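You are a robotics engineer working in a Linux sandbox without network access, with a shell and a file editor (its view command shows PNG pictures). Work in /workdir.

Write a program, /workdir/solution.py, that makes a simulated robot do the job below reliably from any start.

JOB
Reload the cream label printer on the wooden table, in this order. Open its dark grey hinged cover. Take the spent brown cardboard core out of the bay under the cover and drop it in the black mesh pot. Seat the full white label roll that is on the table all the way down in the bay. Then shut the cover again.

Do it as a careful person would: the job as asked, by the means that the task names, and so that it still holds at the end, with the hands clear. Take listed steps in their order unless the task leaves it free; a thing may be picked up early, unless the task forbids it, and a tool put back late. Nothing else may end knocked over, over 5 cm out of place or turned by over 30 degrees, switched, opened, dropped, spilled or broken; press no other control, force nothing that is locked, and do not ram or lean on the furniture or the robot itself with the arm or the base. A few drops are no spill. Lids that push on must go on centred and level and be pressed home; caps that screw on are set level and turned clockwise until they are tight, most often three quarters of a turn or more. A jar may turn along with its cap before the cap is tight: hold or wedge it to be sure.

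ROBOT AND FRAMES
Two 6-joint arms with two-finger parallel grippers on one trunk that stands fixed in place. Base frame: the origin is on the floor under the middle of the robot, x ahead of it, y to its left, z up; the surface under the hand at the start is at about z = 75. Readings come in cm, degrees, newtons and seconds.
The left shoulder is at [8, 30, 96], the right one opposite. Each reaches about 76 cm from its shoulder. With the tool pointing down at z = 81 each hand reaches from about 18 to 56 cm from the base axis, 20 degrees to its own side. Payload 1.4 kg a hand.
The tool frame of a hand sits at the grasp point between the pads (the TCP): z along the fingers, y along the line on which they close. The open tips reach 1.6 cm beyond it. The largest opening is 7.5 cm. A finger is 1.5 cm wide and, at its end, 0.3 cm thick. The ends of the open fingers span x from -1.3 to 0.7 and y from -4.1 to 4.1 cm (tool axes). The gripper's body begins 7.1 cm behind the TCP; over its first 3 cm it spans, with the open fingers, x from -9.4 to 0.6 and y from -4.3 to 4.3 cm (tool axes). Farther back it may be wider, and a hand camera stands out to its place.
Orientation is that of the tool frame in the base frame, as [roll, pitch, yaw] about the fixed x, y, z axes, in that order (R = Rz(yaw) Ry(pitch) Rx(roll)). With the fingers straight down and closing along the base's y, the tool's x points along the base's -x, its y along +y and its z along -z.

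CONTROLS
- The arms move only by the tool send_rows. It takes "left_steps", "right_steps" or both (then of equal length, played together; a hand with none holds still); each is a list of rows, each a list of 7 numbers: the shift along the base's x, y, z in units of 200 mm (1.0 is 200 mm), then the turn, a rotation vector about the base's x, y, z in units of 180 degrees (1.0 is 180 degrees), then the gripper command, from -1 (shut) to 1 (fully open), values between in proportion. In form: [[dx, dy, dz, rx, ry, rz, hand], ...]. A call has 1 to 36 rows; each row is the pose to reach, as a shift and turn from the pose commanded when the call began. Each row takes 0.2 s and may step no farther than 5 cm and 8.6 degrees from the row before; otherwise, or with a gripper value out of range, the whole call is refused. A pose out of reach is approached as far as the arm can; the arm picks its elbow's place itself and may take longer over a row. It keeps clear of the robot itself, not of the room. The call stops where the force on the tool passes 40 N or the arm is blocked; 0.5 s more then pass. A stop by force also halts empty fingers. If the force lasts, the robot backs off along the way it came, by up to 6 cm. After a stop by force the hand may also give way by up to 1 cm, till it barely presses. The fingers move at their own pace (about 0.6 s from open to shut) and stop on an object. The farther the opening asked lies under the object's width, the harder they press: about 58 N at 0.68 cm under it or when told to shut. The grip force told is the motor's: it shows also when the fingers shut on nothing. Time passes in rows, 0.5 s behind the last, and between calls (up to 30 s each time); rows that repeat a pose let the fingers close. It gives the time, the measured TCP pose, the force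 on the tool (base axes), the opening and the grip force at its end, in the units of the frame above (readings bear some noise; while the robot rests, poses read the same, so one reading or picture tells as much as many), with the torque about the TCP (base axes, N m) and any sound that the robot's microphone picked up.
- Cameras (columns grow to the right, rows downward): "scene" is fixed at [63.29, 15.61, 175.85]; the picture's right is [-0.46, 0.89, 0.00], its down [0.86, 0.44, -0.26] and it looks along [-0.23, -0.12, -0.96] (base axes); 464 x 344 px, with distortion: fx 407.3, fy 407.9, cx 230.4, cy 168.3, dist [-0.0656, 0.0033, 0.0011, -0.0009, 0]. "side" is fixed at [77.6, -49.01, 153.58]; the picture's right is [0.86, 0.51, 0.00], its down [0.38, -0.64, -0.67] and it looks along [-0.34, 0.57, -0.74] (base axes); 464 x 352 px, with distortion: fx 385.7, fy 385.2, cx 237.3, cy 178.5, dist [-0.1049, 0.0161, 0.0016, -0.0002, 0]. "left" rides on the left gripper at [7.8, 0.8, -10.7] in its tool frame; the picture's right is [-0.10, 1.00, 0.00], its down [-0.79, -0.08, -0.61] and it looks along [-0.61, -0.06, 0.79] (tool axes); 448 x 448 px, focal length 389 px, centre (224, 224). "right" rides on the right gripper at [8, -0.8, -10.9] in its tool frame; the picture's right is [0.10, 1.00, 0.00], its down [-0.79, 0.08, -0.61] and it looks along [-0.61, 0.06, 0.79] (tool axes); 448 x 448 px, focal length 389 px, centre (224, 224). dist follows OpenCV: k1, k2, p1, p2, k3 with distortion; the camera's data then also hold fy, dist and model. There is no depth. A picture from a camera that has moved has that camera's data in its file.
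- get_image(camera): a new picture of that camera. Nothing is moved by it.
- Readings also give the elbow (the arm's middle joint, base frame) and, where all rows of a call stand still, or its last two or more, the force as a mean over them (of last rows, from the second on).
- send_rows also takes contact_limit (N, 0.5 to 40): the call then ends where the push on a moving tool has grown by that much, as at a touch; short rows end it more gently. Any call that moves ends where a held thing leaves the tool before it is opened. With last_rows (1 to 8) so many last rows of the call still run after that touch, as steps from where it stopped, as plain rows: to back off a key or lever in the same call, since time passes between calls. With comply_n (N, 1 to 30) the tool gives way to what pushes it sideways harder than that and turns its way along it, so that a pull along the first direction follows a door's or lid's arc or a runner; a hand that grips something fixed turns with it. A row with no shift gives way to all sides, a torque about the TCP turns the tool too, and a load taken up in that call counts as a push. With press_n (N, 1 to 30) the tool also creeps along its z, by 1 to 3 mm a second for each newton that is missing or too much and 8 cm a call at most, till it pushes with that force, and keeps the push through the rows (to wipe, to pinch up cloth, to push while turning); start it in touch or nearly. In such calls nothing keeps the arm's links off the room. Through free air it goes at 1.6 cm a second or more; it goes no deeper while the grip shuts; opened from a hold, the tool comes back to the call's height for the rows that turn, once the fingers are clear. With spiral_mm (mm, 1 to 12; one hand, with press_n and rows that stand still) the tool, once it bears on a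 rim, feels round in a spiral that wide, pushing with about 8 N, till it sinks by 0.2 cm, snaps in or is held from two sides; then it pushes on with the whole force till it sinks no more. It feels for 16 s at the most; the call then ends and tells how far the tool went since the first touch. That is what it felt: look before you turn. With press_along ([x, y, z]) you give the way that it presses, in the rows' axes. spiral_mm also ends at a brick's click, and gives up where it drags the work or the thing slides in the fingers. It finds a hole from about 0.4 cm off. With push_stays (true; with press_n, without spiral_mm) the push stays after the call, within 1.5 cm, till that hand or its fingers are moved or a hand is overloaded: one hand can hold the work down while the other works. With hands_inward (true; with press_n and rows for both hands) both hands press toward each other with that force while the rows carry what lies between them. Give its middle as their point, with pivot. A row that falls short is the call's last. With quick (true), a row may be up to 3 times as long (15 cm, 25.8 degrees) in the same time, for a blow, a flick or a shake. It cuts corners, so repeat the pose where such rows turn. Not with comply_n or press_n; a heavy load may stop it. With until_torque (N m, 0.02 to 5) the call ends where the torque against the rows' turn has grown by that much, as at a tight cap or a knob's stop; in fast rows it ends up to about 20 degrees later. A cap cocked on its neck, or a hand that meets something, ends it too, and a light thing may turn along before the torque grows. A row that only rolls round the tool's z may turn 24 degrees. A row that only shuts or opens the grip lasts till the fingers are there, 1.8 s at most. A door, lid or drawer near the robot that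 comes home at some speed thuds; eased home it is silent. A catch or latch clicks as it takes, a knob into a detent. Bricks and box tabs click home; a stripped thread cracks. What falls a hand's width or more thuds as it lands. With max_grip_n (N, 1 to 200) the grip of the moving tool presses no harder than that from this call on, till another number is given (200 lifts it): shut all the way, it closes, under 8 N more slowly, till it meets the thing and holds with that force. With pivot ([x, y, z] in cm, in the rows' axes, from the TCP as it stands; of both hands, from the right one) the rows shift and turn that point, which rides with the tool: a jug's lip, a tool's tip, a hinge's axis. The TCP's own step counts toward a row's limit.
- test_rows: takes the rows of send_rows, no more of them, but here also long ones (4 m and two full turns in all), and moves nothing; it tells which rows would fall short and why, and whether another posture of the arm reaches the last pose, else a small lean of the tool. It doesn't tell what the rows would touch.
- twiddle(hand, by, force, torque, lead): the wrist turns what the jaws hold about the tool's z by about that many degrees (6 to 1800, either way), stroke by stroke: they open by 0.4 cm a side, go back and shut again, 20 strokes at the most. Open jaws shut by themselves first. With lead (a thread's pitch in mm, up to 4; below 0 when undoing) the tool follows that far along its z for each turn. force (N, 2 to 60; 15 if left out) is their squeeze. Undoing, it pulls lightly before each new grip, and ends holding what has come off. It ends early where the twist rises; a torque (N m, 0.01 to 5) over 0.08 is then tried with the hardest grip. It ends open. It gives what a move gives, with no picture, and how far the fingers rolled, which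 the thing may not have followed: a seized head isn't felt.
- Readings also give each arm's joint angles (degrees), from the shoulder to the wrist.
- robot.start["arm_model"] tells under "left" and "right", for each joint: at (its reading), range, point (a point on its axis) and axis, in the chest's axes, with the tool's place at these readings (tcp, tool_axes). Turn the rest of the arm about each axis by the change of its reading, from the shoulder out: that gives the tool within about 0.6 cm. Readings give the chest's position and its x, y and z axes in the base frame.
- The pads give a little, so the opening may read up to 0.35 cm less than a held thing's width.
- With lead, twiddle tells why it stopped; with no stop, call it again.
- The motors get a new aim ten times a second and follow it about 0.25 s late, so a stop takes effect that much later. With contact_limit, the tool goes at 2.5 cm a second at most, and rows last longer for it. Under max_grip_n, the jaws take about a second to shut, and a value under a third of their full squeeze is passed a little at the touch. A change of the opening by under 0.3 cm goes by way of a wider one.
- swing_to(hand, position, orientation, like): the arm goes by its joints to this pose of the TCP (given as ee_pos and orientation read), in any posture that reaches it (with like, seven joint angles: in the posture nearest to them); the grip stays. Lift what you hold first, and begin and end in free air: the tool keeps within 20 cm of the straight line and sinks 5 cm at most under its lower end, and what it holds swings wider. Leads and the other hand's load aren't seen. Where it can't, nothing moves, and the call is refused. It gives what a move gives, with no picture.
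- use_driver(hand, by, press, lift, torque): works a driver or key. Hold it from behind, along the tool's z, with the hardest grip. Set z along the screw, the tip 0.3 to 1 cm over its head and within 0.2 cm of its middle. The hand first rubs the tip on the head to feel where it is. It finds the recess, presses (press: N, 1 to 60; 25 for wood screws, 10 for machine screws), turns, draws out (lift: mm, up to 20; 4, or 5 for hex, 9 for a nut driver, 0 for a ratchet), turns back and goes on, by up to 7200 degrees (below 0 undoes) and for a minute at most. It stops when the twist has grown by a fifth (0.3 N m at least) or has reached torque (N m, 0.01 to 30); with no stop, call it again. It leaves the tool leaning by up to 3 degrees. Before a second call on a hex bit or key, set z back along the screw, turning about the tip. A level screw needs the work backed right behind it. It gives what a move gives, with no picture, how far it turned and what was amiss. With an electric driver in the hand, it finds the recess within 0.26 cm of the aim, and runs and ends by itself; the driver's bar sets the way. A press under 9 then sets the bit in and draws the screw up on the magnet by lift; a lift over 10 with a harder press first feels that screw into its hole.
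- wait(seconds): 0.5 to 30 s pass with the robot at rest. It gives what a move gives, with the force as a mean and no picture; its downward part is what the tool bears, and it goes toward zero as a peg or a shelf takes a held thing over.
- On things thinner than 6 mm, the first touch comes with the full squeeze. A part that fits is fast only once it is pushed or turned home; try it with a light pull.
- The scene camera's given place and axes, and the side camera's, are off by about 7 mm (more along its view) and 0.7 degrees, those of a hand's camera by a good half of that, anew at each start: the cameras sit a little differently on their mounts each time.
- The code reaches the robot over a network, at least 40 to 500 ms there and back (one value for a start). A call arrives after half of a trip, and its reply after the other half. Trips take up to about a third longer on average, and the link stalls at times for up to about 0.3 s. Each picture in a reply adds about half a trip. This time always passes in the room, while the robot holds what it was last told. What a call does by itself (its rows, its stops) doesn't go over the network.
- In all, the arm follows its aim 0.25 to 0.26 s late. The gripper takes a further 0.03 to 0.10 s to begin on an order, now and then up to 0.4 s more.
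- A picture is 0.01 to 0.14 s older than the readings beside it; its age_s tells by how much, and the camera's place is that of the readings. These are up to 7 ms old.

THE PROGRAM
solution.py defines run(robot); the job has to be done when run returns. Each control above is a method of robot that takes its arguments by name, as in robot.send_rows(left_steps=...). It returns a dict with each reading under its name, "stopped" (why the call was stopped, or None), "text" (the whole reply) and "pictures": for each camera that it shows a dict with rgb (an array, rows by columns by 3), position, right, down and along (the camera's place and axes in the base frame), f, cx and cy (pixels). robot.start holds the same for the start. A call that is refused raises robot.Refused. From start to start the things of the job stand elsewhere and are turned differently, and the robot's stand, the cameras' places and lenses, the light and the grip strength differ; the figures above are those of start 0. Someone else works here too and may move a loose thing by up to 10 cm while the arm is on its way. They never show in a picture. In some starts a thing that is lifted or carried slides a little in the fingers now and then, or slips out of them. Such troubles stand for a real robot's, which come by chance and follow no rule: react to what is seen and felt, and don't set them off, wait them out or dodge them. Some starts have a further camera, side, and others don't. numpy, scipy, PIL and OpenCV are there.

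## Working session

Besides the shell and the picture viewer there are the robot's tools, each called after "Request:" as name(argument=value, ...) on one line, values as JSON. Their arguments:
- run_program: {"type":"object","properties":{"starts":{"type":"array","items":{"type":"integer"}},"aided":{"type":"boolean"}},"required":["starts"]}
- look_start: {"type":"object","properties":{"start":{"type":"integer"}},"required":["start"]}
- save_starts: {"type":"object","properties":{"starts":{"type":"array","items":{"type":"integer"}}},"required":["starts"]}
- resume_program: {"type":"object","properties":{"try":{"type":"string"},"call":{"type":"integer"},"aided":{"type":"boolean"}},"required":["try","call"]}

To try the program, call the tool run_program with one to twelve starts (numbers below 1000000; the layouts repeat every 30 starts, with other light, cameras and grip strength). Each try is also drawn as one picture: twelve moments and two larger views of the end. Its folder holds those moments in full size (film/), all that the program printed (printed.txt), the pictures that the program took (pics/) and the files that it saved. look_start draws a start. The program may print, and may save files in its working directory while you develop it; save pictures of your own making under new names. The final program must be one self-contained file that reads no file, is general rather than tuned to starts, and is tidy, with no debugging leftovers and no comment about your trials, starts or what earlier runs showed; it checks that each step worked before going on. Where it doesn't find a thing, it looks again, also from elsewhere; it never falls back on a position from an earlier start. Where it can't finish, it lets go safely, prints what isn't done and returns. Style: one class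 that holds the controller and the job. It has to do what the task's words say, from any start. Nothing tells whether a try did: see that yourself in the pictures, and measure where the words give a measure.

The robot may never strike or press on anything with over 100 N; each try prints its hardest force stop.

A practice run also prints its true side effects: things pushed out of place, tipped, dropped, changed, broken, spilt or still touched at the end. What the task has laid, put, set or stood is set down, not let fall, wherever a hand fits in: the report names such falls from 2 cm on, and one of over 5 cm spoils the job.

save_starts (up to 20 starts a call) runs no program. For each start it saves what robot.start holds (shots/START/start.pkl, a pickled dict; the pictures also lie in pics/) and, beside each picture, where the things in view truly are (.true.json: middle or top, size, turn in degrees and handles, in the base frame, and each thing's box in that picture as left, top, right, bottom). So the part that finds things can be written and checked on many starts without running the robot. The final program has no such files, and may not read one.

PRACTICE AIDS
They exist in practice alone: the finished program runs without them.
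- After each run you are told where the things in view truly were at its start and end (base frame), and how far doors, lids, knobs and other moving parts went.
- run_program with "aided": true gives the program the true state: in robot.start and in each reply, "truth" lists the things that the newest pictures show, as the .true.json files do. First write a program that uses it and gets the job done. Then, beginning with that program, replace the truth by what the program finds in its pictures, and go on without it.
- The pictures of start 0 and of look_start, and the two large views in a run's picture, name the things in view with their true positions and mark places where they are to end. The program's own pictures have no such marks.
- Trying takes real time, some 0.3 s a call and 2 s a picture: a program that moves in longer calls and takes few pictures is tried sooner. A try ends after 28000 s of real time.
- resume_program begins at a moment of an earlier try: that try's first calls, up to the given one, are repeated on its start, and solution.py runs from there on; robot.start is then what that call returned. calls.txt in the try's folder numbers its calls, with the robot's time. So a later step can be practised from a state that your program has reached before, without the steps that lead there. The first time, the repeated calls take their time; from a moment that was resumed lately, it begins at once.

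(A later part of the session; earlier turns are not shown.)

```bash
cd /workdir/dev; cat p3_things.py p4_hand.py
```

```text
# ---------------------------------------------------------------- the things

TABLE, TABLE_END = 75.0, 92.0
# The printer's frame lies on the table under the middle of the bay, x towards the hinge.
RIM, BAY_FLOOR, BAY_HALF = 10.5, 2.0, vec(5.2, 4.8)
HINGE = vec(6.5, 0, 10.9)
TAB, TAB_WIDTH = vec(-12.1, 0, 1.15), 4.4       # in the cover's frame, from the hinge
COVER_OPEN = 103.0                              # just short of its stop
# The frame of a roll, core or pot lies in the middle of its upper end, z along its axis.
RADIUS = {'roll': 3.65, 'core': 1.47, 'pot': 4.0}
LENGTH = {'roll': 8.0, 'core': 8.0, 'pot': 9.8}
POT_FLOOR = 0.4
BLUE_TO_RED = {'roll': (0.62, 1.8), 'core': (0.42, 0.95), 'pot': (0.0, 2.5)}      # wood has about 0.2


def cover_frame(frame, angle):
    axes, origin = frame
    return axes @ turn([0, angle, 0]), origin + axes @ HINGE


def printer_solids(frame, angle):
    """The printer with its cover, the first two solids, open by that angle."""
    cover, (x, y) = cover_frame(frame, angle), BAY_HALF
    lining = [box(frame, (*low, BAY_FLOOR), (*high, RIM - 0.6), 'shade', traced=False) for low, high in (
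        ((-x - 0.1, -y), (0.02 - x, y)), ((x - 0.02, -y), (x + 0.1, y)),
        ((-x, -y - 0.1), (x, 0.02 - y)), ((-x, y - 0.02), (x, y + 0.1)))]
    return [box(cover, (-12.68, -7, -0.3), (0, 7, 0.3), 'grey', 0.18),
            box(cover, (-12.5, -2.2, 0.2), (-11.7, 2.2, 1.9), 'grey', 0.18),
            box(frame, (-13.2, -7.5, 2.1), (-x, 7.5, RIM), 'cream', 0.26),
            box(frame, (-x - 0.5, y, 2.1), (6.67, 7.5, RIM), 'cream', 0.26),
            box(frame, (-x - 0.5, -7.5, 2.1), (6.67, -y, RIM), 'cream', 0.26),
            box(frame, (x, -y - 0.5, 2.1), (6.67, y + 0.5, RIM), 'cream', 0.26),
            box(frame, (-x, -y, 0), (x, y, BAY_FLOOR), 'black'),
            box(frame, (-13.1, -7.4, 0), (6.6, 7.4, 1.9), 'grey', traced=False),
            box(frame, (-22.6, -4.5, 0), (-13.2, 4.5, 4.25), 'grey', 0.2),
            box(frame, (-10.77, 3.0, 10.3), (-8.83, 5.4, 10.95), 'green', 0.2),
            box(frame, (-10.6, -5.6, 10.3), (-9.0, -3.1, 11.02), 'black', 0.2),
            box(frame, (-10.2, -0.37, 10.45), (-9.8, 0.37, 10.52), 'black')] + lining


def hides_bay(view, frame):
    """True if the view shows one even face where the shut cover lies. Its edges alone are those of the open bay too."""
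    axes, origin = cover_frame(frame, 0)
    grid = np.stack(np.meshgrid(np.linspace(-11, -1.5, 8), np.linspace(-6.2, 6.2, 9), [0.3]), -1).reshape(-1, 3)
    pixels = project(view, origin + grid @ axes.T)
    shades = np.log(sample(view.rgb, pixels)[sample(view.mask, pixels) > 0.99] + 15)
    return len(shades) > 10 and np.mean(np.abs(shades - np.median(shades, 0)).max(1) < 0.18) > 0.75


def thing_solids(name, frame):
    radius, length = RADIUS[name], LENGTH[name]
    if name == 'pot':
        return [cylinder(frame, radius, -length, 0, 'black')]
    core = [cylinder(frame, RADIUS['core'], -length, 0, 'card'),
            *(cylinder(frame, 1.2, end - 0.02, end + 0.02, 'hollow') for end in (0, -length))]
    if name == 'core':
        return core
    return [cylinder(frame, radius, 0.25 - length, -0.25, 'white'), cylinder(frame, radius, -0.25, -0.05, 'pale'),
            cylinder(frame, radius, 0.05 - length, 0.25 - length, 'pale')] + core


def middle(name, frame):
    return frame[1] - frame[0][:, 2] * LENGTH[name] / 2


def tilt(frame):
    return np.degrees(np.arccos(np.clip(frame[0][2, 2], -1, 1)))


def lowest(name, frame):
    angle = np.radians(tilt(frame))
    return middle(name, frame)[2] - abs(np.cos(angle)) * LENGTH[name] / 2 - np.sin(angle) * RADIUS[name]


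def moved(name, frame, shift, rotvec):
    """The frame after a shift and a turn about the thing's middle."""
    axes = turn(rotvec) @ frame[0]
    return axes, middle(name, frame) + shift + axes[:, 2] * LENGTH[name] / 2


def resting(name, x, y, floor, lying=None):
    """The frame of a thing that stands on a floor, or lies on it along a heading."""
    if lying is None:
        return EYE, vec(x, y, floor + LENGTH[name])
    axes = turn([0, 0, lying]) @ turn([0, 90, 0])
    return axes, vec(x, y, floor + RADIUS[name]) + axes[:, 2] * LENGTH[name] / 2


def untraced(solids):
    return [solid._replace(traced=False) for solid in solids]


def looks_like(name, colours):
    """Which of the colours could be those of the thing."""
    low, high = BLUE_TO_RED[name]
    return (colours[..., 2] > low * colours[..., 0]) & (colours[..., 2] < high * colours[..., 0])


def share_in_sight(view, name, frame, others):
    """The share of a thing's bulk that the view shows, unhidden and in the thing's colour."""
    steps = np.linspace(-1, 1, 5)
    grid = np.stack(np.meshgrid(steps, steps, steps), -1).reshape(-1, 3)
    points = middle(name, frame) + (grid * vec(RADIUS[name], RADIUS[name], LENGTH[name]) * 0.42) @ frame[0].T
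    rays, pixels = points - view.position, project(view, points)
    free = np.min([ray_depths(solid, view.position, rays) for solid in others], 0) > 1
    return np.mean(free * sample(view.mask, pixels) * looks_like(name, sample(view.rgb, pixels)))


def search(view, solids_at, low, high):
    """The places (x, y) in an area where the outline of solids_at(x, y) lies best on edges."""
    side, scores, places = 8.0, [], []
    steps = np.arange(-side / 2, side / 2, 0.4)
    shifts = np.stack([*np.meshgrid(steps, steps), np.zeros((len(steps),) * 2)], -1).reshape(-1, 3)
    shades = {}
    for x in np.arange(low[0] + side / 2, high[0] + side / 2, side):
        for y in np.arange(low[1] + side / 2, high[1] + side / 2, side):
            solids = solids_at(x, y)
            edges = find_edges(view._replace(mask=np.ones_like(view.mask)), solids)
            if len(edges.owner) < 15:
                continue
            edges = Edges(*(part[::1 + len(edges.owner) // 90] for part in edges))
            blur = max(1, round(0.25 * view.lens[0] / np.linalg.norm(solids[0].centre - view.position)))
            if blur not in shades:
                shades[blur] = cv2.GaussianBlur(np.log(view.rgb + 15), (0, 0), blur)
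            pixels = project(view, place(solids, edges.owner, edges.local) + shifts[:, None])
            match, known = blurred_match(view, shades[blur], edges, pixels, 1.3 * blur)
            scores.append(match.sum(1) / (0.5 * known.sum(1) + 0.5 * len(edges.owner) + 10))
            places.append(shifts[:, :2] + (x, y))
    if not scores:
        return []
    places, found = np.concatenate(places), []
    scores = np.concatenate(scores) * (places < high).all(1)
    while len(found) < 4 and scores.max() > 0.25:
        found.append((scores.max(), places[scores.argmax()]))
        scores[np.linalg.norm(places - found[-1][1], axis=1) < 2.5] = 0
    return found


def colour_map(view, height, low, high, cell=0.5):
    """The picture laid onto the cells of a level plane, and the place of each cell."""
    x, y = np.meshgrid(np.arange(low[0], high[0], cell), np.arange(low[1], high[1], cell), indexing='ij')
    places = np.stack([x, y, 0 * x + height], -1)
    return sample(view.rgb, project(view, places)), places


def card_share(view, centre, radius):
    """The share of a level disc that broad patches of the core's colour cover in the view."""
    colours, places = colour_map(view, centre[2], centre - radius, centre + radius, 0.1)
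    card = looks_like('core', colours) & (np.linalg.norm(places - centre, axis=-1) < radius)
    return cv2.morphologyEx(card.astype(np.uint8), cv2.MORPH_OPEN, np.ones((7, 7))).mean()


def find_printer(view, cover, low, high):
    """The printer's frame as one fixed camera sees it, or None. The green button gives the clue."""
    colours, places = colour_map(view, TABLE + 11, low, high)
    red, green, blue = np.moveaxis(colours, -1, 0)
    greenness = cv2.blur(np.minimum(green - red, 3 * (green - 0.9 * blue)) / (green + 30), (3, 3))
    shade = cv2.GaussianBlur(np.log(view.rgb + 15), (0, 0), 3)
    for _ in range(3):
        button = places.reshape(-1, 3)[greenness.argmax()] - 11 * UP
        greenness[np.linalg.norm(places[..., :2] - button[:2], axis=-1) < 4] = -1
        guesses = []
        for yaw in range(-180, 180, 6):
            axes = turn([0, 0, yaw])
            origin = button - axes @ vec(-9.8, 4.2, 0)
            solids = printer_solids((axes, origin), cover)
            edges = find_edges(view, solids)
            match, _ = blurred_match(view, shade, edges, project(view, place(solids, edges.owner, edges.local)), 3)
            guesses.append((match.sum() / (len(match) + 30), *origin, yaw))
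        x, seen = fit(lambda x: (view, printer_solids((turn([0, 0, x[3]]), x[:3]), cover)),
                      max(guesses)[1:], (1, 1, 1, 4))
        if seen > 0.6:
            return turn([0, 0, x[3]]), x[:3]
    return None


# ---------------------------------------------------------------- hand and arm

# In tool axes: the spot between the pads that the job's moves steer.
PAD = vec(-0.1, 0, 0.7)
FULL_OPENING = 7.5
# The outline of a finger as the hand's camera sees it, y counted outward from its pad.
FINGER = np.array([(0.7, 1.48, -3.2), (0.72, 0.64, -1.22), (0.65, 0.2, 1.57), (0.56, -0.03, 1.59),
                   (-0.52, -0.02, 1.61), (-1.91, -0.02, 0), (-4.14, 0.13, -2.5)])


def finger(points, opening, side):
    return (np.array(points, float) + (0, opening / 2, 0)) * (1, side, 1)


def camera_offset(view, opening):
    """How far a hand camera (view in tool axes) sits from its stated place, and how sure that is."""
    points, ahead = [], []
    for side in (1, -1):
        corners = finger(FINGER, opening, side)
        for a, b, count in zip(corners, corners[1:], (8, 10, 2, 5, 7, 8)):
            points += list(a + (b - a) * (np.arange(count)[:, None] + 0.5) / count)
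            ahead += [0.05 * side * unit(b - a)] * count
    points = np.array(points)
    tangent = unit(project(view, points + ahead) - project(view, points))
    normal = np.stack([-tangent[:, 1], tangent[:, 0]], 1)
    offset = np.zeros(3)
    for step, count, gap in ((0.1, 12, 2.5), (0.025, 6, 1.2), (0.008, 5, 0.8)):
        steps = np.arange(-count, count + 1) * step
        trials = offset + np.stack(np.meshgrid(steps, steps, 2 * steps), -1).reshape(-1, 3) @ view.axes
        pixels = project(view, points - trials[:, None])
        red = cv2.GaussianBlur(view.rgb[..., 0], (0, 0), 0.6 * gap)
        outside, inside = sample(red, pixels + gap * normal), sample(red, pixels - gap * normal)
        offset = trials[np.sqrt(np.maximum(outside - inside, 0)).mean(1).argmax()]
    pixels = project(view, points - offset)
    outside, inside = (sample(view.rgb[..., 0], pixels + gap * normal) for gap in (2.5, -2.5))
    return offset, np.mean(outside > 1.25 * inside + 3)


def hand_mask(view, opening):
    """One where a hand camera (view in tool axes) looks past its own gripper."""
    hulls = [np.array([(x, y, z) for x in (-9.4, 0.8) for y in (-8, 8) for z in (-6.3, -9)], float)]
    base = [(0.7, 3.2, -5.2), (0.7, 3.2, -7), (-6, 0.1, -4.6), (-8, 0.1, -7)]
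    for side in (1, -1):
        hulls += [finger(FINGER[1:], opening, side), finger([FINGER[1], FINGER[0], FINGER[-1], *base], opening, side)]
    mask = np.ones(view.mask.shape, np.uint8)
    for hull in hulls:
        cv2.fillConvexPoly(mask, cv2.convexHull(project(view, hull).round().astype(np.int32)), 0)
    return cv2.erode(mask, np.ones((7, 7), np.uint8)).astype(np.float32)


def hand_hull(opening, camera):
    """Points of the hand, from the pad in tool axes, and the room that each should have."""
    corners = [(0.65, 0.2, 1.6, 0.7), (-0.5, 0.2, 1.6, 0.7), (0.7, 0.45, 0.2, 0.7), (-1.7, 0.45, 0.2, 0.7),
               (0.7, 0.65, -1.2, 0.8), (-2.9, 0.65, -1.2, 0.8), (0.7, 1.05, -2.2, 0.8), (0.7, 1.5, -3.2, 1),
               (-4.7, 1.2, -3.2, 1), (0.7, 3.3, -5, 1.3), (-6, 2.5, -5, 1.3), (-9.4, 3.1, -6.8, 1.6)]
    points = [finger([c[:3] for c in corners], opening, side) for side in (1, -1)]
    points.append([(-9.4, 5, -9), (-9.4, -5, -9), (-9.4, 0, -7), (-4.4, 0, -13), (-4.4, 0, -19),
                   camera, camera * (0.5, 1, 1)])
    return np.concatenate(points) - PAD, np.array([c[3] for c in corners] * 2 + [1.5, 1.5, 1.5, 5, 6.5, 3.4, 2])


def distances(solid, points):
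    """Distance of each point from the solid, negative inside."""
    local = np.abs((points - solid.centre) @ solid.axes)
    if solid.round:
        over = np.stack([np.hypot(local[..., 0], local[..., 1]), local[..., 2]], -1) - solid.half[1:]
    else:
        over = local - solid.half
    return np.linalg.norm(np.maximum(over, 0), axis=-1) + np.minimum(over.max(-1), 0)


Links = namedtuple('Links', 'base shoulder upper fore wrist to_wrist')


def arm_links(model, chest):
    point = np.array(model['point'], float) + chest
    roll = unit(np.array(model['axis'][6], float))
    centre = point[6] + roll * (roll @ (point[5] - point[6]))
    return Links(vec(*point[0, :2], point[1, 2]), np.linalg.norm(point[1, :2] - point[0, :2]),
                 np.linalg.norm(point[3] - point[1]), np.linalg.norm(point[4] - point[3]),
                 np.linalg.norm(centre - point[4]), np.array(model['tool_axes']) @ (centre - chest - model['tcp']))


def reach_slack(links, tcp, axes):
    """The room, about in cm, that a tool pose leaves to a stretch that is still steady, and to the wrist's stops."""
    centre = tcp + axes @ links.to_wrist - links.base
    out = unit(centre * (1, 1, 0))
    across = np.cross(UP, out)
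    aside = axes[:, 2] @ across
    link = unit(axes[:, 2] - aside * across)
    wrist = centre - links.wrist * link - links.shoulder * out
    span = np.linalg.norm(wrist)
    fold = np.arccos(np.clip((span ** 2 + links.fore ** 2 - links.upper ** 2) / (2 * span * links.fore), -1, 1))
    bend = np.degrees(np.arctan2(wrist[2], wrist @ out) - fold - np.arctan2(link[2], link @ out))
    roll = np.degrees(np.arccos(np.clip(np.cross(across, link) @ axes[:, 0], -1, 1)))
    return min(links.upper + links.fore - 3 - span, span - 16, (96 - bend) / 4, (108 - roll) / 4,
               (78 - abs(np.degrees(np.arcsin(np.clip(aside, -1, 1))))) / 4)
```

```bash
cd /workdir/dev; sed -n 1,420p p5_job.py
```

```text
# ---------------------------------------------------------------- controller and job

HANDS = {'left': 1, 'right': -1}
AREA = (22, -52), (74, 52)      # where on the table things are looked for
SEEN, FOUND, SURE = 0.58, 0.7, 0.8      # shares of an outline: where a thing is expected, anywhere, beyond doubt
CARRY = TABLE + RIM + 2.6       # the height at which a held thing's foot passes over everything
OVERHEAD = TABLE + 29           # the height at which the fingers pass over the open cover
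GRIP_DEPTHS = {'core': (1.7, 1.3), 'roll': (1.7,)}
GRIP_FORCE = {'core': 28, 'roll': 52}
GRIP_OPENING = {'core': 4.8, 'roll': FULL_OPENING}
GRIP_PLAY = {'core': 0.25, 'roll': 0.14}        # how nearly the open fingers must be centred
DIP = 1.35                      # how far the pad may go under the rim of the pot or, round the roll, of the bay
MOST_SHIFT, MOST_SKEW = 3.5, 10.0       # a hand is never farther off its reading: the printer has been moved
TRIES = 6


class Reloader:
    """Steers both arms and does the job. Poses are those of the pad, as the cameras see them.

    A step that goes wrong raises RuntimeError. The hand then backs off, and the step begins
    again from what the cameras show.
    """

    def __init__(self, robot):
        self.robot = robot
        self.reading = robot.start
        self.gains = {camera: white_balance(picture) for camera, picture in robot.start['pictures'].items()}
        self.camera_shift = {}      # of each fixed camera, so that all agree on the printer's place
        self.camera = {}            # place and axes of each hand's camera on its gripper
        self.links = {hand: arm_links(robot.start['arm_model'][hand], np.array(robot.start['chest position']))
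                      for hand in HANDS}
        self.aim = {hand: self.read_pose(hand) for hand in HANDS}
        self.opening = dict.fromkeys(HANDS, FULL_OPENING)
        # A hand is truly off its reading by shift and skew, and rests short of its aim by lag.
        self.shift, self.skew, self.lag = ({hand: np.zeros(3) for hand in HANDS} for _ in range(3))
        self.printer = None
        self.cover = 0.0
        self.things = {}            # frames in the room
        self.held = {}              # for a hand, the thing's name and its frame in tool axes
        self.clutter = []
        self.roll_lifted = False

    # ------------------------------------------------------------ poses and moves

    def read_pose(self, hand):
        axes = Rotation.from_euler('xyz', self.reading[hand + '_orientation'], degrees=True).as_matrix()
        return np.array(self.reading[hand + '_ee_pos'], float), axes

    def pose(self, hand):
        tcp, axes = self.read_pose(hand)
        axes = turn(self.skew[hand]) @ axes
        return tcp + self.shift[hand] + axes @ PAD, axes

    def as_read(self, hand, pad, axes):
        return pad - axes @ PAD - self.shift[hand], turn(-self.skew[hand]) @ axes

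    def slack(self, hand, pad, axes):
        return reach_slack(self.links[hand], *self.as_read(hand, pad, axes))

    def bearing(self, hand, spot):
        return heading_of(spot - self.links[hand].base)

    def reachable(self, hand, spot, axes, point=np.zeros(3)):
        """The pose that puts a point of the hand on the spot, leaning otherwise than asked only if it must."""
        level = np.cross(turn([0, 0, self.bearing(hand, spot)])[:, 0], UP)
        for extra in sorted(range(-40, 61), key=abs):
            for leaned in (axes @ turn([0, -extra, 0]), turn(level * extra / 3) @ axes):
                if self.slack(hand, spot - leaned @ point, leaned) >= 0:
                    return spot - leaned @ point, leaned
        raise RuntimeError(f'the {hand} hand does not reach {spot.round()}')

    def play(self, hand, poses, **options):
        """Sends poses (as read) as rows."""
        grip = 2 * self.opening[hand] / FULL_OPENING - 1
        for first in range(0, len(poses), 36):
            part, (tcp, axes) = poses[first:first + 36], self.aim[hand]
            rows = [[*((p - tcp) / 20).tolist(), *(turn_of(a @ axes.T) / 180).tolist(), grip] for p, a in part]
            self.reading = self.robot.send_rows(**{hand + '_steps': rows}, **options)
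            self.aim[hand] = self.read_pose(hand) if self.reading['stopped'] else part[-1]
            if self.reading['stopped']:
                raise RuntimeError(f'the {hand} arm was stopped: {self.reading["stopped"]}')
            if self.has_lost_hold(hand):
                raise RuntimeError(f'the {self.held[hand][0]} has slipped out of the fingers')

    def move(self, hand, way, step):
        """Moves in straight lines through poses, by at most `step` a row."""
        goals = [self.as_read(hand, pad + self.lag[hand], axes) for pad, axes in way]
        poses = interpolate(self.aim[hand], goals, step)
        self.play(hand, poses + poses[-1:])

    def is_free(self, hand, way):
        """True unless the hand would run into something on that way."""
        if self.printer is None:
            return True
        start, (points, room) = self.pose(hand), hand_hull(self.reading[hand + '_opening'], self.camera[hand][0])
        hull = np.array([pad + points @ axes.T for pad, axes in [start] + interpolate(start, way, 1.0)])
        gaps = (np.min([distances(solid, hull) for solid in self.solids() + self.clutter], 0) - room).min(1)
        return gaps.min() > min(gaps[0] - 0.4, -0.8)

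    def travel(self, hand, way, step=2.5):
        """A move through free air, over the top if need be, checked for having arrived."""
        if not self.is_free(hand, way):
            way = [self.reachable(hand, vec(*pad[:2], OVERHEAD), axes) for pad, axes in (self.pose(hand), way[-1])] + way[-1:]
            if not self.is_free(hand, way):
                raise RuntimeError(f'there is no free way to {way[-1][0].round()}')
        self.lag[hand] = 0.8 * UP * (hand in self.held)
        for legs in (way, way[-1:]):
            self.move(hand, legs, step)
            pad, axes = self.pose(hand)
            if np.linalg.norm(pad - way[-1][0]) < 2.8 and np.linalg.norm(turn_of(axes @ way[-1][1].T)) < 8:
                return
            self.aim[hand] = self.read_pose(hand)
        raise RuntimeError(f'the {hand} arm falls short of {way[-1][0].round()}')

    def settle(self, hand, pad, axes, within, step=1.0, tries=5):
        """Goes to a pose and leads the soft arm until it, or what it holds, is there. Gives what is left."""
        point = self.load_point(hand) if hand in self.held else np.zeros(3)
        for _ in range(tries):
            self.move(hand, [(pad, axes)], step)
            now, now_axes = self.pose(hand)
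            error = pad - now + (axes - now_axes) @ point
            if np.linalg.norm(error) < within:
                break
            self.lag[hand] = np.clip(self.lag[hand] + 0.7 * error, (-1.5, -1.5, -1.8), (1.5, 1.5, 2.5))
        return np.linalg.norm(error)

    def set_opening(self, hand, opening):
        self.opening[hand] = opening
        self.play(hand, [self.aim[hand]] * 2, max_grip_n=200)

    def grip(self, hand, force):
        """Shuts the fingers with that force and gives the opening at which they come to rest."""
        self.opening[hand] = 0.0
        for _ in range(6):
            before = self.reading[hand + '_opening']
            self.play(hand, [self.aim[hand]] * 3, max_grip_n=force)
            if abs(self.reading[hand + '_opening'] - before) < 0.05:
                break
        return self.reading[hand + '_opening']

    def park(self, hand):
        """Lifts the hand and swings it out to its own side, out of the cameras' way."""
        side, (pad, axes) = HANDS[hand], self.pose(hand)
        home = self.links[hand].base * (1, 1, 0) + vec(18, 17 * side, TABLE + 25)
        lifted = vec(min(pad[0], 42), pad[1], max(pad[2], TABLE + 23))
        self.travel(hand, [self.reachable(hand, vec(*pad[:2], lifted[2]), axes), self.reachable(hand, lifted, axes),
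                           self.reachable(hand, home, tool_axes(43 * side, 20))], 3.5)

    def cramp(self, hand, pads, axes, opening, obstacles):
        """How short of room and of reach the hand is at those places."""
        points, room = hand_hull(opening, self.camera[hand][0])
        hull = np.array(pads)[:, None] + points @ axes.T
        gap = np.min([distances(solid, hull) for solid in obstacles + self.clutter] + [hull[..., 2] - TABLE], 0)
        slack = self.slack(hand, pads[0], axes)
        return (np.maximum(room - gap, 0) ** 2).max(0).sum() + 0.1 * max(0, 2 - slack) ** 2 + 20 * max(0, -slack)

    # ------------------------------------------------------------ what is known

    def set_printer(self, axes, origin):
        """Notes the printer's place. If it has moved, what was measured by it no longer holds."""
        if self.printer is not None and (np.linalg.norm(self.from_printer(origin)[:2]) > 1.2
                                         or np.linalg.norm(turn_of(axes @ self.printer[0].T)) > 3):
            self.shift, self.skew = ({hand: np.zeros(3) for hand in HANDS} for _ in range(2))
            self.things = {name: frame for name, frame in self.things.items() if not self.in_bay(name)}
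        self.printer = axes, vec(*origin[:2], TABLE)

    def in_printer(self, x, y, z):
        return self.printer[1] + self.printer[0] @ vec(x, y, z)

    def from_printer(self, spot):
        return self.printer[0].T @ (spot - self.printer[1])

    def on_cover(self, angle, point):
        axes, origin = cover_frame(self.printer, angle)
        return origin + axes @ point

    def facing(self):
        return heading_of(self.printer[0][:, 0])

    def in_bay(self, name):
        return all(np.abs(self.from_printer(middle(name, self.things[name]))[:2]) < BAY_HALF)

    def solids(self, *leave_out):
        """Everything that is known to be on the table, but for what is named."""
        solids = [] if 'printer' in leave_out else printer_solids(self.printer, self.cover)
        for name, frame in self.things.items():
            if name not in leave_out:
                solids += thing_solids(name, frame)
        return solids

    # ------------------------------------------------------------ looking

    def picture(self, camera):
        return self.robot.get_image(camera=camera)['pictures'][camera]

    def fixed_view(self, camera):
        view = make_view(self.picture(camera), self.gains[camera])
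        return view._replace(position=view.position + self.camera_shift.get(camera, 0))

    def calibrate(self, hand, picture):
        """Finds the hand camera's true place on the gripper from the fingers in its picture."""
        view, (tcp, axes) = make_view(picture, self.gains[hand]), self.read_pose(hand)
        view = view._replace(position=axes.T @ (view.position - tcp), axes=view.axes @ axes)
        offset, seen = camera_offset(view, self.reading[hand + '_opening'])
        if hand not in self.camera or seen > self.camera[hand][2]:
            self.camera[hand] = view.position + offset, view.axes, seen

    def hand_view(self, hand):
        """A new picture of the hand's camera, as a view in tool axes."""
        view = make_view(self.picture(hand), self.gains[hand])
        view = view._replace(position=self.camera[hand][0], axes=self.camera[hand][1])
        return view._replace(mask=hand_mask(view, self.reading[hand + '_opening']))

    def placed(self, hand, view, shift, skew):
        """A view in tool axes as it stands in the room, and the solids of what the hand holds."""
        tcp, axes = self.read_pose(hand)
        tcp, axes = tcp + shift, turn(skew) @ axes
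        load = []
        if hand in self.held:
            name, (own, top) = self.held[hand]
            load = untraced(thing_solids(name, (axes @ own, tcp + axes @ top)))
        return view._replace(position=tcp + axes @ view.position, axes=view.axes @ axes.T), load

    def in_room(self, hand, view):
        return self.placed(hand, view, self.shift[hand], self.skew[hand])[0]

    def look_at_printer(self, hand, view, covers=None):
        """Corrects the hand's pose by the printer. False if it is not seen.

        With guesses of the cover's angle this is a first look, which also measures that angle.
        """
        others = untraced(self.solids('printer'))
        spread = [0.8] * 3 + [2.5] * 3 + [8] if covers else [0.4] * 3 + [1.2] * 3 + [0.5]

        def scene(x):
            placed, load = self.placed(hand, view, x[:3], x[3:6])
            return placed, printer_solids(self.printer, x[6]) + others + load

        best = FOUND if covers else SEEN, None
        for cover in covers or [self.cover]:
            x, seen = fit(scene, [*self.shift[hand], *self.skew[hand], cover], spread)
            placed, solids = scene(x)
            owner, support = edge_support(placed, solids)
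            cover_seen = support[owner < 2].sum() / max(np.sum(owner < 2), 25) > 0.5
            if covers and not (cover_seen and (x[6] > 10 or hides_bay(placed, self.printer))):
                continue
            if seen > best[0] and np.linalg.norm(x[:3]) < MOST_SHIFT and np.linalg.norm(x[3:6]) < MOST_SKEW:
                best = seen, x
            if best[0] > SURE:
                break
        if best[1] is None:
            return False
        self.shift[hand], self.skew[hand], self.cover = best[1][:3], best[1][3:6], best[1][6]
        return True

    def sight_printer(self, hand, pad, axes):
        """Looks at the printer and its cover from a pose and, failing that, from farther off."""
        for away in (vec(0, 0, 0), vec(-2, 0, 2), vec(-5, 3 * HANDS[hand], 4)):
            self.travel(hand, [self.reachable(hand, pad + self.printer[0] @ away, axes)])
            view = self.hand_view(hand)
            if self.look_at_printer(hand, view, [self.cover, 0, COVER_OPEN, 15, 30, 45, 60, 80]):
                return view
        raise RuntimeError(f'the {hand} camera does not make out the printer')

    def look_on_table(self, hand, view, name, spread):
        """Corrects the place of a thing on the table, and the hand's height and tilt. False if it is not seen."""
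        others, frame, shift, skew = untraced(self.solids(name)), self.things[name], self.shift[hand], self.skew[hand]

        def result(x):
            return shift + x[3] * UP, skew + (*x[4:], 0), moved(name, frame, (*x[:2], 0), x[2] * UP)

        def scene(x):
            placed, load = self.placed(hand, view, *result(x)[:2])
            return placed, thing_solids(name, result(x)[2]) + others + load

        yaw = 8 * spread if tilt(frame) > 45 else 0.1
        x, seen = fit(scene, np.zeros(6), [spread, spread, yaw, min(spread, 0.6), 2.2 * spread, 2.2 * spread])
        if seen > SEEN:
            self.shift[hand], self.skew[hand], self.things[name] = result(x)
        return seen > SEEN

    def measure(self, view, name, guesses, spread, others, axes=EYE):
        """The frame of a thing near one of the guesses, likeliest first, or None. The spread is along the axes."""
        best = SEEN, None
        for guess in guesses:
            def frame(x):
                return moved(name, guess, axes @ x[:3], axes @ x[3:])

            x, seen = fit(lambda x: (view, thing_solids(name, frame(x)) + untraced(others)), np.zeros(6), spread)
            if seen > best[0]:
                best = seen + 0.05, frame(x)
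            if seen > SURE + 0.05:
                break
        return best[1]

    def look_at_load(self, hand, view):
        """Measures how the held thing sits in the fingers, where it may have slid or swung."""
        (name, (own, top)), (pad, axes) = self.load(hand), self.pose(hand)
        swings = [turn(axes[:, 1] * angle) for angle in (0, -12, 12, -30, 30)]
        frame = self.measure(self.in_room(hand, view), name, [(swing @ own, pad + swing @ (top - pad)) for swing in swings],
                             [0.5, 0.12, 0.5, 1, 4, 1], self.solids('pot'), axes)
        if frame is not None:
            self.held[hand] = name, (axes.T @ frame[0], axes.T @ (frame[1] - pad) + PAD)

    def look_inside(self, view, name, floor, others):
        """The frame of a thing that stands or leans on the floor of the bay or the pot, or None."""
        upright = resting(name, *floor)
        guesses = [upright]
        if name == 'core':
            guesses += [moved(name, upright, np.zeros(3), turn([0, 0, way])[:, 0] * 22) for way in range(0, 360, 60)]
        return self.measure(view, name, guesses, [1.1, 1.1, 0.35, 7, 7, 0.1], others)

    def look_in_bay(self, hand, name):
        """True if the thing is in the bay, whose frame is then known."""
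        side = HANDS[hand]
        self.things.pop(name, None)
        for x, y, z, heading in ((-5, 4, 7, 40), (-6, 1, 9, 10)):
            view = self.sight_printer(hand, self.in_printer(x, y * side, RIM + z),
                                      tool_axes(self.facing() - heading * side, 26))
            frame = self.look_inside(self.in_room(hand, view), name, self.in_printer(0, 0, BAY_FLOOR), self.solids())
            if frame is not None:
                self.things[name] = frame
                return True
        return False

    def look_in_pot(self, hand):
        """True if the core shows both in the pot's mouth and on its floor, so not just through the mesh."""
        for aside in (0, 25):
            if 'pot' not in self.things:
                self.find(hand, 'pot')
            top = self.things['pot'][1]
            axes = tool_axes(self.bearing(hand, top) + aside * HANDS[hand], 8)
            self.travel(hand, self.way_out(hand) + [self.reachable(hand, top + 5 * UP + 1.5 * axes[:, 0], axes)])
            view = self.hand_view(hand)
            if not self.look_on_table(hand, view, 'pot', 0.8):
                del self.things['pot']
                continue
            view, top = self.in_room(hand, view), self.things['pot'][1]
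            if all(card_share(view, top - depth * UP, RADIUS['pot'] - 0.6) > 0.04 for depth in (0, LENGTH['pot'])):
                return True
        return False

    def search_table(self, view, name):
        """Searches a view for the thing, standing or lying: how sure the best find is, and its frame."""
        grippers = [box(self.pose(hand)[::-1], (-9, -5, -18), (3, 5, -3), 'black') for hand in HANDS]
        others, best = untraced(self.solids(name) + grippers), (0.0, None)
        for lying in [None] if name == 'pot' else [None, *range(0, 180, 20)]:
            def frame(x):
                return resting(name, *x[:2], TABLE, None if lying is None else lying + x[2])

            def scene(x):
                return view._replace(position=view.position + x[3] * UP), thing_solids(name, frame(x)) + others

            for match, spot in search(view, lambda x, y: thing_solids(name, frame((x, y, 0))), *AREA):
                if (min(distances(solid, vec(*spot, TABLE + 1)) for solid in others + self.clutter) > RADIUS[name] - 1.5
                        and share_in_sight(view, name, frame((*spot, 0)), others) > 0.5):
                    x, seen = fit(scene, (*spot, 0, 0), (0.6, 0.6, 8, 0.4))
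                    sure = seen * min(1, 0.6 + 0.6 * match)
                    best = max(best, (sure, frame(x)), key=lambda found: found[0])
            if best[0] > SURE and lying is None:
                break
        return best

    def find(self, hand, name):
        """Finds a thing on the table with the fixed cameras, or else with the hand's from several places."""
        self.things.pop(name, None)
        best = FOUND, None
        for lookout in (*self.camera_shift, -5, -35, 20):
            if lookout in self.camera_shift:
                view = self.fixed_view(lookout)
            else:
                heading = lookout * HANDS[hand]
                spot = self.links[hand].base * (1, 1, 0) + turn([0, 0, heading]) @ vec(26, 0, TABLE + 24)
                self.travel(hand, self.way_out(hand) + [self.reachable(hand, spot, tool_axes(heading, 10))])
                view = self.in_room(hand, self.hand_view(hand))
            best = max(best, self.search_table(view, name), key=lambda found: found[0])
            if best[0] > SURE:
                break
        if best[1] is None:
            raise RuntimeError(f'the {name} is not to be seen')
        self.things[name] = best[1]

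    def find_clutter(self, view):
        """Yellow things, such as a roll of tape, as room that the hands keep out of."""
        colours, places = colour_map(view, TABLE + 8, *AREA)
        red, green, blue = np.moveaxis(colours, -1, 0)
        yellow = ((green > 0.84 * red) & (blue < 0.4 * green) & (green > 40)).astype(np.uint8)
        count, labels = cv2.connectedComponents(cv2.morphologyEx(yellow, cv2.MORPH_OPEN, np.ones((3, 3))))
        patches = [places[labels == label] for label in range(1, count)]
        self.clutter = [box((EYE, np.zeros(3)), (*spots.min(0)[:2] - 0.5, TABLE), (*spots.max(0)[:2] + 0.5, TABLE + 12),
                            'wood') for spots in patches if len(spots) > 40]

    def locate_printer(self):
        """Finds the printer with the fixed cameras, and sets them right by it. False if none sees it."""
        views = {camera: self.fixed_view(camera) for camera in ('scene', 'side') if camera in self.gains}
        finds = [(camera, find_printer(view, self.cover, *AREA)) for camera, view in views.items()]
        finds = [(camera, *frame) for camera, frame in finds if frame is not None]
        finds = [find for find in finds if np.linalg.norm(find[2] - finds[0][2]) < 6]
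        if not finds:
            return False
        cameras, axes, origins = zip(*finds)
        self.set_printer(Rotation.from_matrix(axes).mean().as_matrix(), np.mean(origins, 0))
        for camera, origin in zip(cameras, origins):
            self.camera_shift[camera] = self.camera_shift.get(camera, 0) + self.printer[1] - origin
        self.find_clutter(views[cameras[0]])
        return True

    def survey(self, hand):
        """Gets both hands out of the way and finds the printer, through a hand's camera if need be."""
        for each in HANDS:
            if each not in self.camera:
                self.calibrate(each, self.robot.start['pictures'][each])
        for each in HANDS:
            self.park(each)
            if self.camera[each][2] < 0.95:
                self.calibrate(each, self.picture(each))
        if self.locate_printer():
            return
        for y in (5, 20, -10):
```

```bash
cd /workdir/dev; sed -n 421,900p p5_job.py
```

```text
            self.travel(hand, [self.reachable(hand, vec(34, y, TABLE + 32), tool_axes(-15, 10))])
            frame = find_printer(self.in_room(hand, self.hand_view(hand)), self.cover, *AREA)
            if frame is not None:
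                self.set_printer(*frame)
                return
        raise RuntimeError('the printer is not to be seen')

    # ------------------------------------------------------------ taking, carrying, setting down

    def has_lost_hold(self, hand):
        return hand in self.held and self.reading[hand + '_opening'] < 2 * RADIUS[self.held[hand][0]] - 0.8

    def load(self, hand):
        """The held thing's name and its frame in the room."""
        (name, (own, top)), (pad, axes) = self.held[hand], self.pose(hand)
        return name, (axes @ own, pad + axes @ (top - PAD))

    def load_point(self, hand):
        """The point by which the held thing is steered, a little under its middle, from the pad in tool axes."""
        name, (own, top) = self.held[hand]
        return top - 0.6 * LENGTH[name] * own[:, 2] - PAD

    def carrying(self, hand, foot, heading, leans=(0, 70)):
        """The pose in which the held thing's foot is at that place, as upright as leans and reach allow."""
        name, (own, _) = self.held[hand]
        upright = np.degrees(np.arctan2(-own[0, 2], -own[2, 2]))
        lean = np.clip(upright, *leans)
        slant = np.radians(abs(lean - upright))
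        height = 0.4 * LENGTH[name] * np.cos(slant) + RADIUS[name] * np.sin(slant)
        return self.reachable(hand, foot + height * UP, tool_axes(heading, lean), self.load_point(hand))

    def way_out(self, hand):
        """From over the printer, the poses that lead to the hand's own side, past cover and buttons."""
        pad, axes = self.pose(hand)
        _, y, z = self.from_printer(pad)
        if y * HANDS[hand] > 10:
            return []
        return [self.reachable(hand, self.in_printer(-3.5, aside, z), axes) for aside in (y, 12 * HANDS[hand])]

    def plan_grip(self, hand, name):
        """The roomiest grip: the thing's frame with its top at the fingers, depth, the hand's axes and way in."""
        frame, options = self.things[name], []
        bearing = self.bearing(hand, frame[1])
        if tilt(frame) > 50:
            for end in (frame, moved(name, frame, np.zeros(3), 180 * unit(np.cross(frame[0][:, 2], UP)))):
                along = end[0][:, 2]
                options += [(end, turn(along * roll) @ tool_axes(heading_of(along), lean),
                             ((lean + 5) / 20) ** 2 + (roll / 50) ** 2)
                            for lean in range(-10, 41, 5) for roll in range(-40, 41, 10)]
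        else:
            best, scope = (self.plan_seating(hand)[1], 10) if name == 'roll' else (30, 25)
            options = [(frame, tool_axes(bearing + aside, lean), (aside / 80) ** 2 + ((lean - best) / scope) ** 2)
                       for aside in range(-75, 76, 5) for lean in range(12, 53, 2)]

        def way_in(axes):
            if name == 'roll' and tilt(frame) < 50:     # from the side, where its roundness guides the fingers
                back = np.cross(UP, axes[:, 1])
                return [a * back + b * UP for a, b in ((4.5, 7), (3.5, 3), (3.5, 0), (1.8, 0), (0, 0))]
            return [-axes[:, 2] * away for away in (9, 5, 2.2, 0)]

        def cost(depth, frame, axes, awkward):
            pads = frame[1] - depth * frame[0][:, 2] + np.array(way_in(axes)[::-1] + [2 * UP, 10 * UP])
            askew = (axes[:, 1] @ frame[0][:, 2] / 0.3) ** 2
            return self.cramp(hand, pads, axes, GRIP_OPENING[name], obstacles) + awkward + askew - 0.5 * depth

        obstacles = self.solids(name)
        depth, frame, axes, _ = min(((depth, *option) for option in options for depth in GRIP_DEPTHS[name]),
                                    key=lambda grip: cost(*grip))
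        return frame, depth, axes, way_in(axes)

    def take(self, hand, name):
        """Closes in on the thing, looking at each stage, grips it and lifts it to the carrying height."""
        def spot():
            return self.things[name][1] - depth * self.things[name][0][:, 2]

        def look(spread):
            view = self.hand_view(hand)
            if self.in_bay(name):
                self.look_at_printer(hand, view)
                frame = self.measure(self.in_room(hand, view), name, [self.things[name]], [0.4, 0.4, 0.2, 2, 2, 0.1],
                                     self.solids(name))
                if frame is not None:
                    self.things[name] = frame
                    return
            elif self.look_on_table(hand, view, name, spread):
                return
            raise RuntimeError(f'the {name} is no longer where it was')

        self.things[name], depth, axes, way_in = self.plan_grip(hand, name)
        first = spot() + way_in[0]
        self.set_opening(hand, GRIP_OPENING[name])
        above = [] if self.in_bay(name) else self.way_out(hand) + [self.reachable(hand, vec(*first[:2], CARRY + 7), axes)]
        self.travel(hand, above + [self.reachable(hand, first, axes)])
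        look(1.1)
        for k, offset in enumerate(way_in[1:]):
            self.settle(hand, *self.reachable(hand, spot() + offset, axes), GRIP_PLAY[name] if k else 0.3, 0.7)
            look(0.4)
        pad, axes = self.pose(hand)
        if np.linalg.norm(spot() - pad) > 0.9:
            raise RuntimeError(f'the fingers do not get round the {name}')
        if abs(self.grip(hand, GRIP_FORCE[name]) - 2 * RADIUS[name]) > 0.5:
            raise RuntimeError(f'the fingers missed the {name}')
        own, top = self.things.pop(name)
        own = axes.T @ own
        own = turn(np.degrees(np.cross(own[:, 2], unit(own[:, 2] * (1, 0, 1))))) @ own      # the pads set it straight
        self.held[hand] = name, (own, (axes.T @ (top - pad) + PAD) * (1, 0, 1))
        self.lift(hand)

    def lift(self, hand):
        pad, axes = self.pose(hand)
        rise = max(CARRY - lowest(*self.load(hand)), 0.1)
        self.travel(hand, [self.reachable(hand, pad + height * UP, axes) for height in np.linspace(0, rise, 6)[1:]], 1.0)
        self.look_at_load(hand, self.hand_view(hand))

    def let_go(self, hand, opening):
        """Opens the fingers and draws them up and away."""
        name, frame = self.load(hand)
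        self.things[name] = frame
        del self.held[hand]
        self.set_opening(hand, opening)
        pad, axes = self.pose(hand)
        away = unit(UP - 0.5 * axes[:, 2])
        self.move(hand, [self.reachable(hand, pad + distance * away, axes @ turn([0, -0.7 * distance, 0]))
                         for distance in (2.5, 6)], 0.7)

    def set_aside(self, hand):
        """Stands the held thing on a free spot of the table."""
        name, obstacles, options = self.held[hand][0], self.solids(), []
        for heading in HANDS[hand] * np.arange(-35, 16, 5):
            for reach in (38, 42, 46, 50):
                foot = self.links[hand].base * (1, 1, 0) + turn([0, 0, heading]) @ vec(reach, 0, TABLE)
                pad, axes = self.carrying(hand, foot, heading)
                room = min(distances(solid, foot + UP) for solid in obstacles + self.clutter) - RADIUS[name]
                options.append((self.cramp(hand, [pad], axes, FULL_OPENING, obstacles) + max(0, 7 - room) ** 2
                                + 0.01 * reach, heading, *foot[:2]))
        _, heading, x, y = min(options)
        self.travel(hand, self.way_out(hand) + [self.carrying(hand, vec(x, y, CARRY), heading)], 1.5)
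        for z in (4, 1.5, 0):
            self.look_at_load(hand, self.hand_view(hand))
            self.settle(hand, *self.carrying(hand, vec(x, y, TABLE + z), heading), 0.3, 0.8, 3)
        self.let_go(hand, FULL_OPENING)

    # ------------------------------------------------------------ the cover

    def lift_cover(self, hand):
        """Pinches the ends of the tab and raises the cover far enough for a finger to get under."""
        start = self.cover if self.cover > 3 else 0.0
        above = vec(0, 0, 0.65)
        axes = self.reachable(hand, self.on_cover(start + 14, TAB) + above, tool_axes(self.facing(), 20))[1]
        self.set_opening(hand, 6.6)
        spot = self.on_cover(start, TAB) + above
        self.sight_printer(hand, spot + 2.5 * UP, axes)
        self.settle(hand, spot + 0.7 * UP, axes, 0.25)
        if not self.look_at_printer(hand, self.hand_view(hand)):
            raise RuntimeError('the printer is no longer where it was')
        self.settle(hand, spot, axes, 0.15, 0.4)
        if abs(self.grip(hand, 16) - TAB_WIDTH) > 0.5:
            raise RuntimeError("the fingers missed the cover's tab")
        self.lag[hand] = 0.8 * UP
        self.move(hand, [self.reachable(hand, self.on_cover(angle, TAB) + above, axes)
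                         for angle in np.linspace(start, 42, 12)[1:]], 0.8)
        self.cover = 36.0
        self.set_opening(hand, 6.6)
        pad, axes = self.pose(hand)
        self.travel(hand, [self.reachable(hand, pad + self.printer[0] @ vec(-0.5, 0, 2), axes)], 1)

    def push_cover_open(self, hand):
        """Sets the shut fingers under the raised cover and swings it back."""
        def at(angle, radius=11.3):
            lean = np.interp(angle, (20, 100), (52, 58))
            return self.reachable(hand, self.on_cover(angle, vec(-radius, 0, -1.3)), tool_axes(self.facing(), lean))

        start = min(max(self.cover - 9, 17.0), 80.0)
        self.set_opening(hand, 0.3)
        self.travel(hand, [at(start + 4, 17.5), at(start, 15.5)])
        self.settle(hand, *at(start, 15.5), 0.4)
        self.move(hand, [at(angle) for angle in np.linspace(start, COVER_OPEN - 3, 20)], 1.0)
        self.settle(hand, *at(COVER_OPEN), 0.25, 0.4, 3)
        self.cover = COVER_OPEN
        self.travel(hand, [at(80)])
        self.set_opening(hand, FULL_OPENING)

    def open_cover(self, hand):
        axes = tool_axes(self.facing(), 25)
        self.sight_printer(hand, self.in_printer(-12, 0, RIM + 12), axes)
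        if self.cover < 22:
            self.lift_cover(hand)
            self.sight_printer(hand, self.in_printer(-11, 0, RIM + 13), axes)
        if 22 <= self.cover < COVER_OPEN - 4:
            self.push_cover_open(hand)
            self.sight_printer(hand, self.in_printer(-8, 6 * HANDS[hand], RIM + 10),
                               tool_axes(self.facing() - 25 * HANDS[hand], 30))
        if self.cover < COVER_OPEN - 5:
            raise RuntimeError('the cover is not open')

    def shut_cover(self, hand):
        """Reaches round the cover's side with the shut fingers, draws it down and eases it home."""
        side = HANDS[hand]

        def at(angle, above, aside=4.8):
            heading = self.facing() - side * np.interp(angle, (0, 70), (45, 65))
            lean = np.interp(angle, (10, 80), (35, 75))
            return self.reachable(hand, self.on_cover(angle, vec(-9.5, side * aside, above)), tool_axes(heading, lean))

        def sight():
            self.sight_printer(hand, self.in_printer(-8, 6 * side, RIM + 9), tool_axes(self.facing() - 30 * side, 30))

        sight()
        start = max(self.cover, 12.0)
        self.set_opening(hand, 0.3)
        beside = self.reachable(hand, self.in_printer(-2, 13 * side, RIM + 13), at(start, 4)[1])
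        self.travel(hand, [beside, at(start, 0, 12), at(start, 4, 10)], 2)
        self.settle(hand, *at(start, 4, 10), 0.5)
        self.move(hand, [at(start, 4)] + [at(angle, 1.6) for angle in np.linspace(start, 12, 20)], 1.0)
        self.move(hand, [at(angle, 1.4) for angle in np.linspace(10, 0, 10)], 0.3)
        for above in (1.1, 0.7, 0.3, -0.1, -0.5):
            if 'click' in self.reading['text']:
                break
            self.move(hand, [at(0, above)], 0.2)
        self.travel(hand, [at(0, 6)], 1)
        self.cover = 0.0
        self.set_opening(hand, FULL_OPENING)
        sight()
        if self.cover > 1.5:
            raise RuntimeError('the cover is still ajar')

    # ------------------------------------------------------------ core and roll

    def drop_core(self, hand):
        """Takes the held core to the pot and lets it go as far down in it as the hand gets."""
        heading, rim = self.bearing(hand, self.things['pot'][1]), LENGTH['pot']

        def at(x, y, z):
            foot = self.things['pot'][1] + turn([0, 0, heading]) @ vec(x, y, z - rim)
            return self.carrying(hand, foot, heading, (0, 34))

        def look(spread, core_in_sight):
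            view = self.hand_view(hand)
            if core_in_sight:
                self.look_at_load(hand, view)
            if not self.look_on_table(hand, view, 'pot', spread):
                del self.things['pot']
                raise RuntimeError('the pot is no longer where it was')

        self.travel(hand, self.way_out(hand) + [at(-5, -5 * HANDS[hand], CARRY - TABLE)], 1.6)
        look(1.2, True)
        self.settle(hand, *at(0, 0, rim + 1.8), 0.3)
        look(0.5, True)
        self.settle(hand, *at(0, 0, rim - 2.5), 0.3)
        look(0.5, False)
        pad, axes = at(0.4, 0, POT_FLOOR + 0.8 if tilt(self.load(hand)[1]) < 15 else rim / 2)
        self.settle(hand, vec(*pad[:2], max(pad[2], TABLE + rim - DIP)), axes, 0.3, tries=3)
        look(0.4, False)
        self.let_go(hand, 3.8)
        del self.things['core']

    def remove_core(self, hand):
        if 'pot' not in self.things:
            self.find(hand, 'pot')
        if hand not in self.held:
            if not self.look_in_bay(hand, 'core'):
                if self.look_in_pot(hand):
                    return
                self.park(hand)
                self.find(hand, 'pot')
                self.find(hand, 'core')
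            self.take(hand, 'core')
        self.drop_core(hand)
        if not self.look_in_pot(hand):
            raise RuntimeError('the core is not in the pot')

    def roll_is_seated(self, hand):
        if not self.look_in_bay(hand, 'roll'):
            return False
        frame = self.things['roll']
        return tilt(frame) < 6 and frame[1][2] < TABLE + BAY_FLOOR + LENGTH['roll'] + 0.6

    def plan_seating(self, hand):
        """The heading and lean with which the hand has the most room and reach to lower the roll into the bay."""
        pads, printer = [self.in_printer(0, 0, RIM + z) for z in (5, -DIP)], printer_solids(self.printer, self.cover)
        ways = [(self.facing() - HANDS[hand] * aside, lean) for aside in range(36, 61, 2) for lean in range(40, 51)]
        return min(ways, key=lambda way: self.cramp(hand, pads, tool_axes(*way), FULL_OPENING, printer))

    def seat_roll(self, hand):
        """Takes the held roll in over the bay's side and lowers it onto the floor."""
        side, (heading, lean), height = HANDS[hand], self.plan_seating(hand), CARRY - TABLE

        def at(x, y, z):
            pad, axes = self.carrying(hand, self.in_printer(x, y, z), heading, (lean - 3, lean + 2))
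            return vec(*pad[:2], max(pad[2], TABLE + RIM - DIP)), axes

        pad, axes = self.pose(hand)
        x, y, z = self.from_printer(pad)
        if y * side > 8:
            aside = side * max(y * side, 13)
            self.travel(hand, [self.reachable(hand, self.in_printer(min(x, -3.5), aside, z), axes),
                               at(-3.5, 13 * side, height)], 1.6)
            self.look_at_load(hand, self.hand_view(hand))
        self.travel(hand, [at(-3.5, 4 * side, height)], 1.6)
        for z in (height - 1, RIM - 2, BAY_FLOOR + 2.6):
            view = self.hand_view(hand)
            if not self.look_at_printer(hand, view, [self.cover] if z > RIM else None):
                raise RuntimeError('the printer is no longer where it was')
            self.look_at_load(hand, view)
            if self.settle(hand, *at(0, 0, z), 0.28, 0.8, 4) > 1.0:
                raise RuntimeError('the roll does not go down into the bay')
        self.look_at_printer(hand, self.hand_view(hand))
        self.settle(hand, *at(0.15, -0.15 * side, BAY_FLOOR), 0.28, 0.4, 3)
        self.let_go(hand, FULL_OPENING)

    def load_roll(self, hand):
        if hand not in self.held:
            if self.roll_lifted and self.roll_is_seated(hand):
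                return
            if 'roll' not in self.things or not self.in_bay('roll'):
                self.park(hand)
                self.find(hand, 'roll')
            self.roll_lifted = True
            self.take(hand, 'roll')
        if tilt(self.load(hand)[1]) > 25:
            self.set_aside(hand)
            self.park(hand)
            self.find(hand, 'roll')
            self.take(hand, 'roll')
        self.seat_roll(hand)
        if not self.roll_is_seated(hand):
            raise RuntimeError('the roll is not seated')

    # ------------------------------------------------------------ the whole job

    def back_off(self, hand):
        """Gets a hand clear after trouble: straight up with what it still holds, else open and away."""
        if hand in self.held:
            self.reading = self.robot.wait(seconds=1)
            if not self.has_lost_hold(hand):
                self.lift(hand)
                self.travel(hand, [self.pose(hand)] + self.way_out(hand), 1.6)
                return
            del self.held[hand]
        if self.reading[hand + '_opening'] > self.opening[hand] + 0.5:
            self.set_opening(hand, min(self.reading[hand + '_opening'] + 1.5, FULL_OPENING))
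        pad, axes = self.pose(hand)
        self.travel(hand, [self.reachable(hand, pad - 5 * axes[:, 2], axes)], 1)
        self.set_opening(hand, FULL_OPENING)
        self.park(hand)

    def attempt(self, step, hand):
        """Does a step and parks the hand, with fresh tries. Gives what went wrong last, or None."""
        trouble = None
        for _ in range(TRIES):
            try:
                if trouble:
                    self.back_off(hand)
                    if self.printer is not None:
                        self.locate_printer()
                step(hand)
                self.park(hand)
                return None
            except (RuntimeError, self.robot.Refused) as error:
                trouble = str(error)
        return trouble

    def give_up(self, hand):
        self.back_off(hand)
        if hand in self.held:
            self.set_aside(hand)

    def run(self):
        steps = [('finding the printer', self.survey, 'left'), ('opening the cover', self.open_cover, 'left'),
                 ('dropping the core in the pot', self.remove_core, 'right'),
                 ('seating the roll', self.load_roll, 'left'), ('shutting the cover', self.shut_cover, 'left')]
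        for k, (_, step, hand) in enumerate(steps):
            trouble = self.attempt(step, hand)
            if trouble:
                self.attempt(self.give_up, hand)
                print(f'Stopped: {trouble}. Not done: ' + ', '.join(name for name, _, _ in steps[k:]) + '.')
                return
        print('The core is in the pot, the roll is seated and the cover is shut.')


def run(robot):
    Reloader(robot).run()
```

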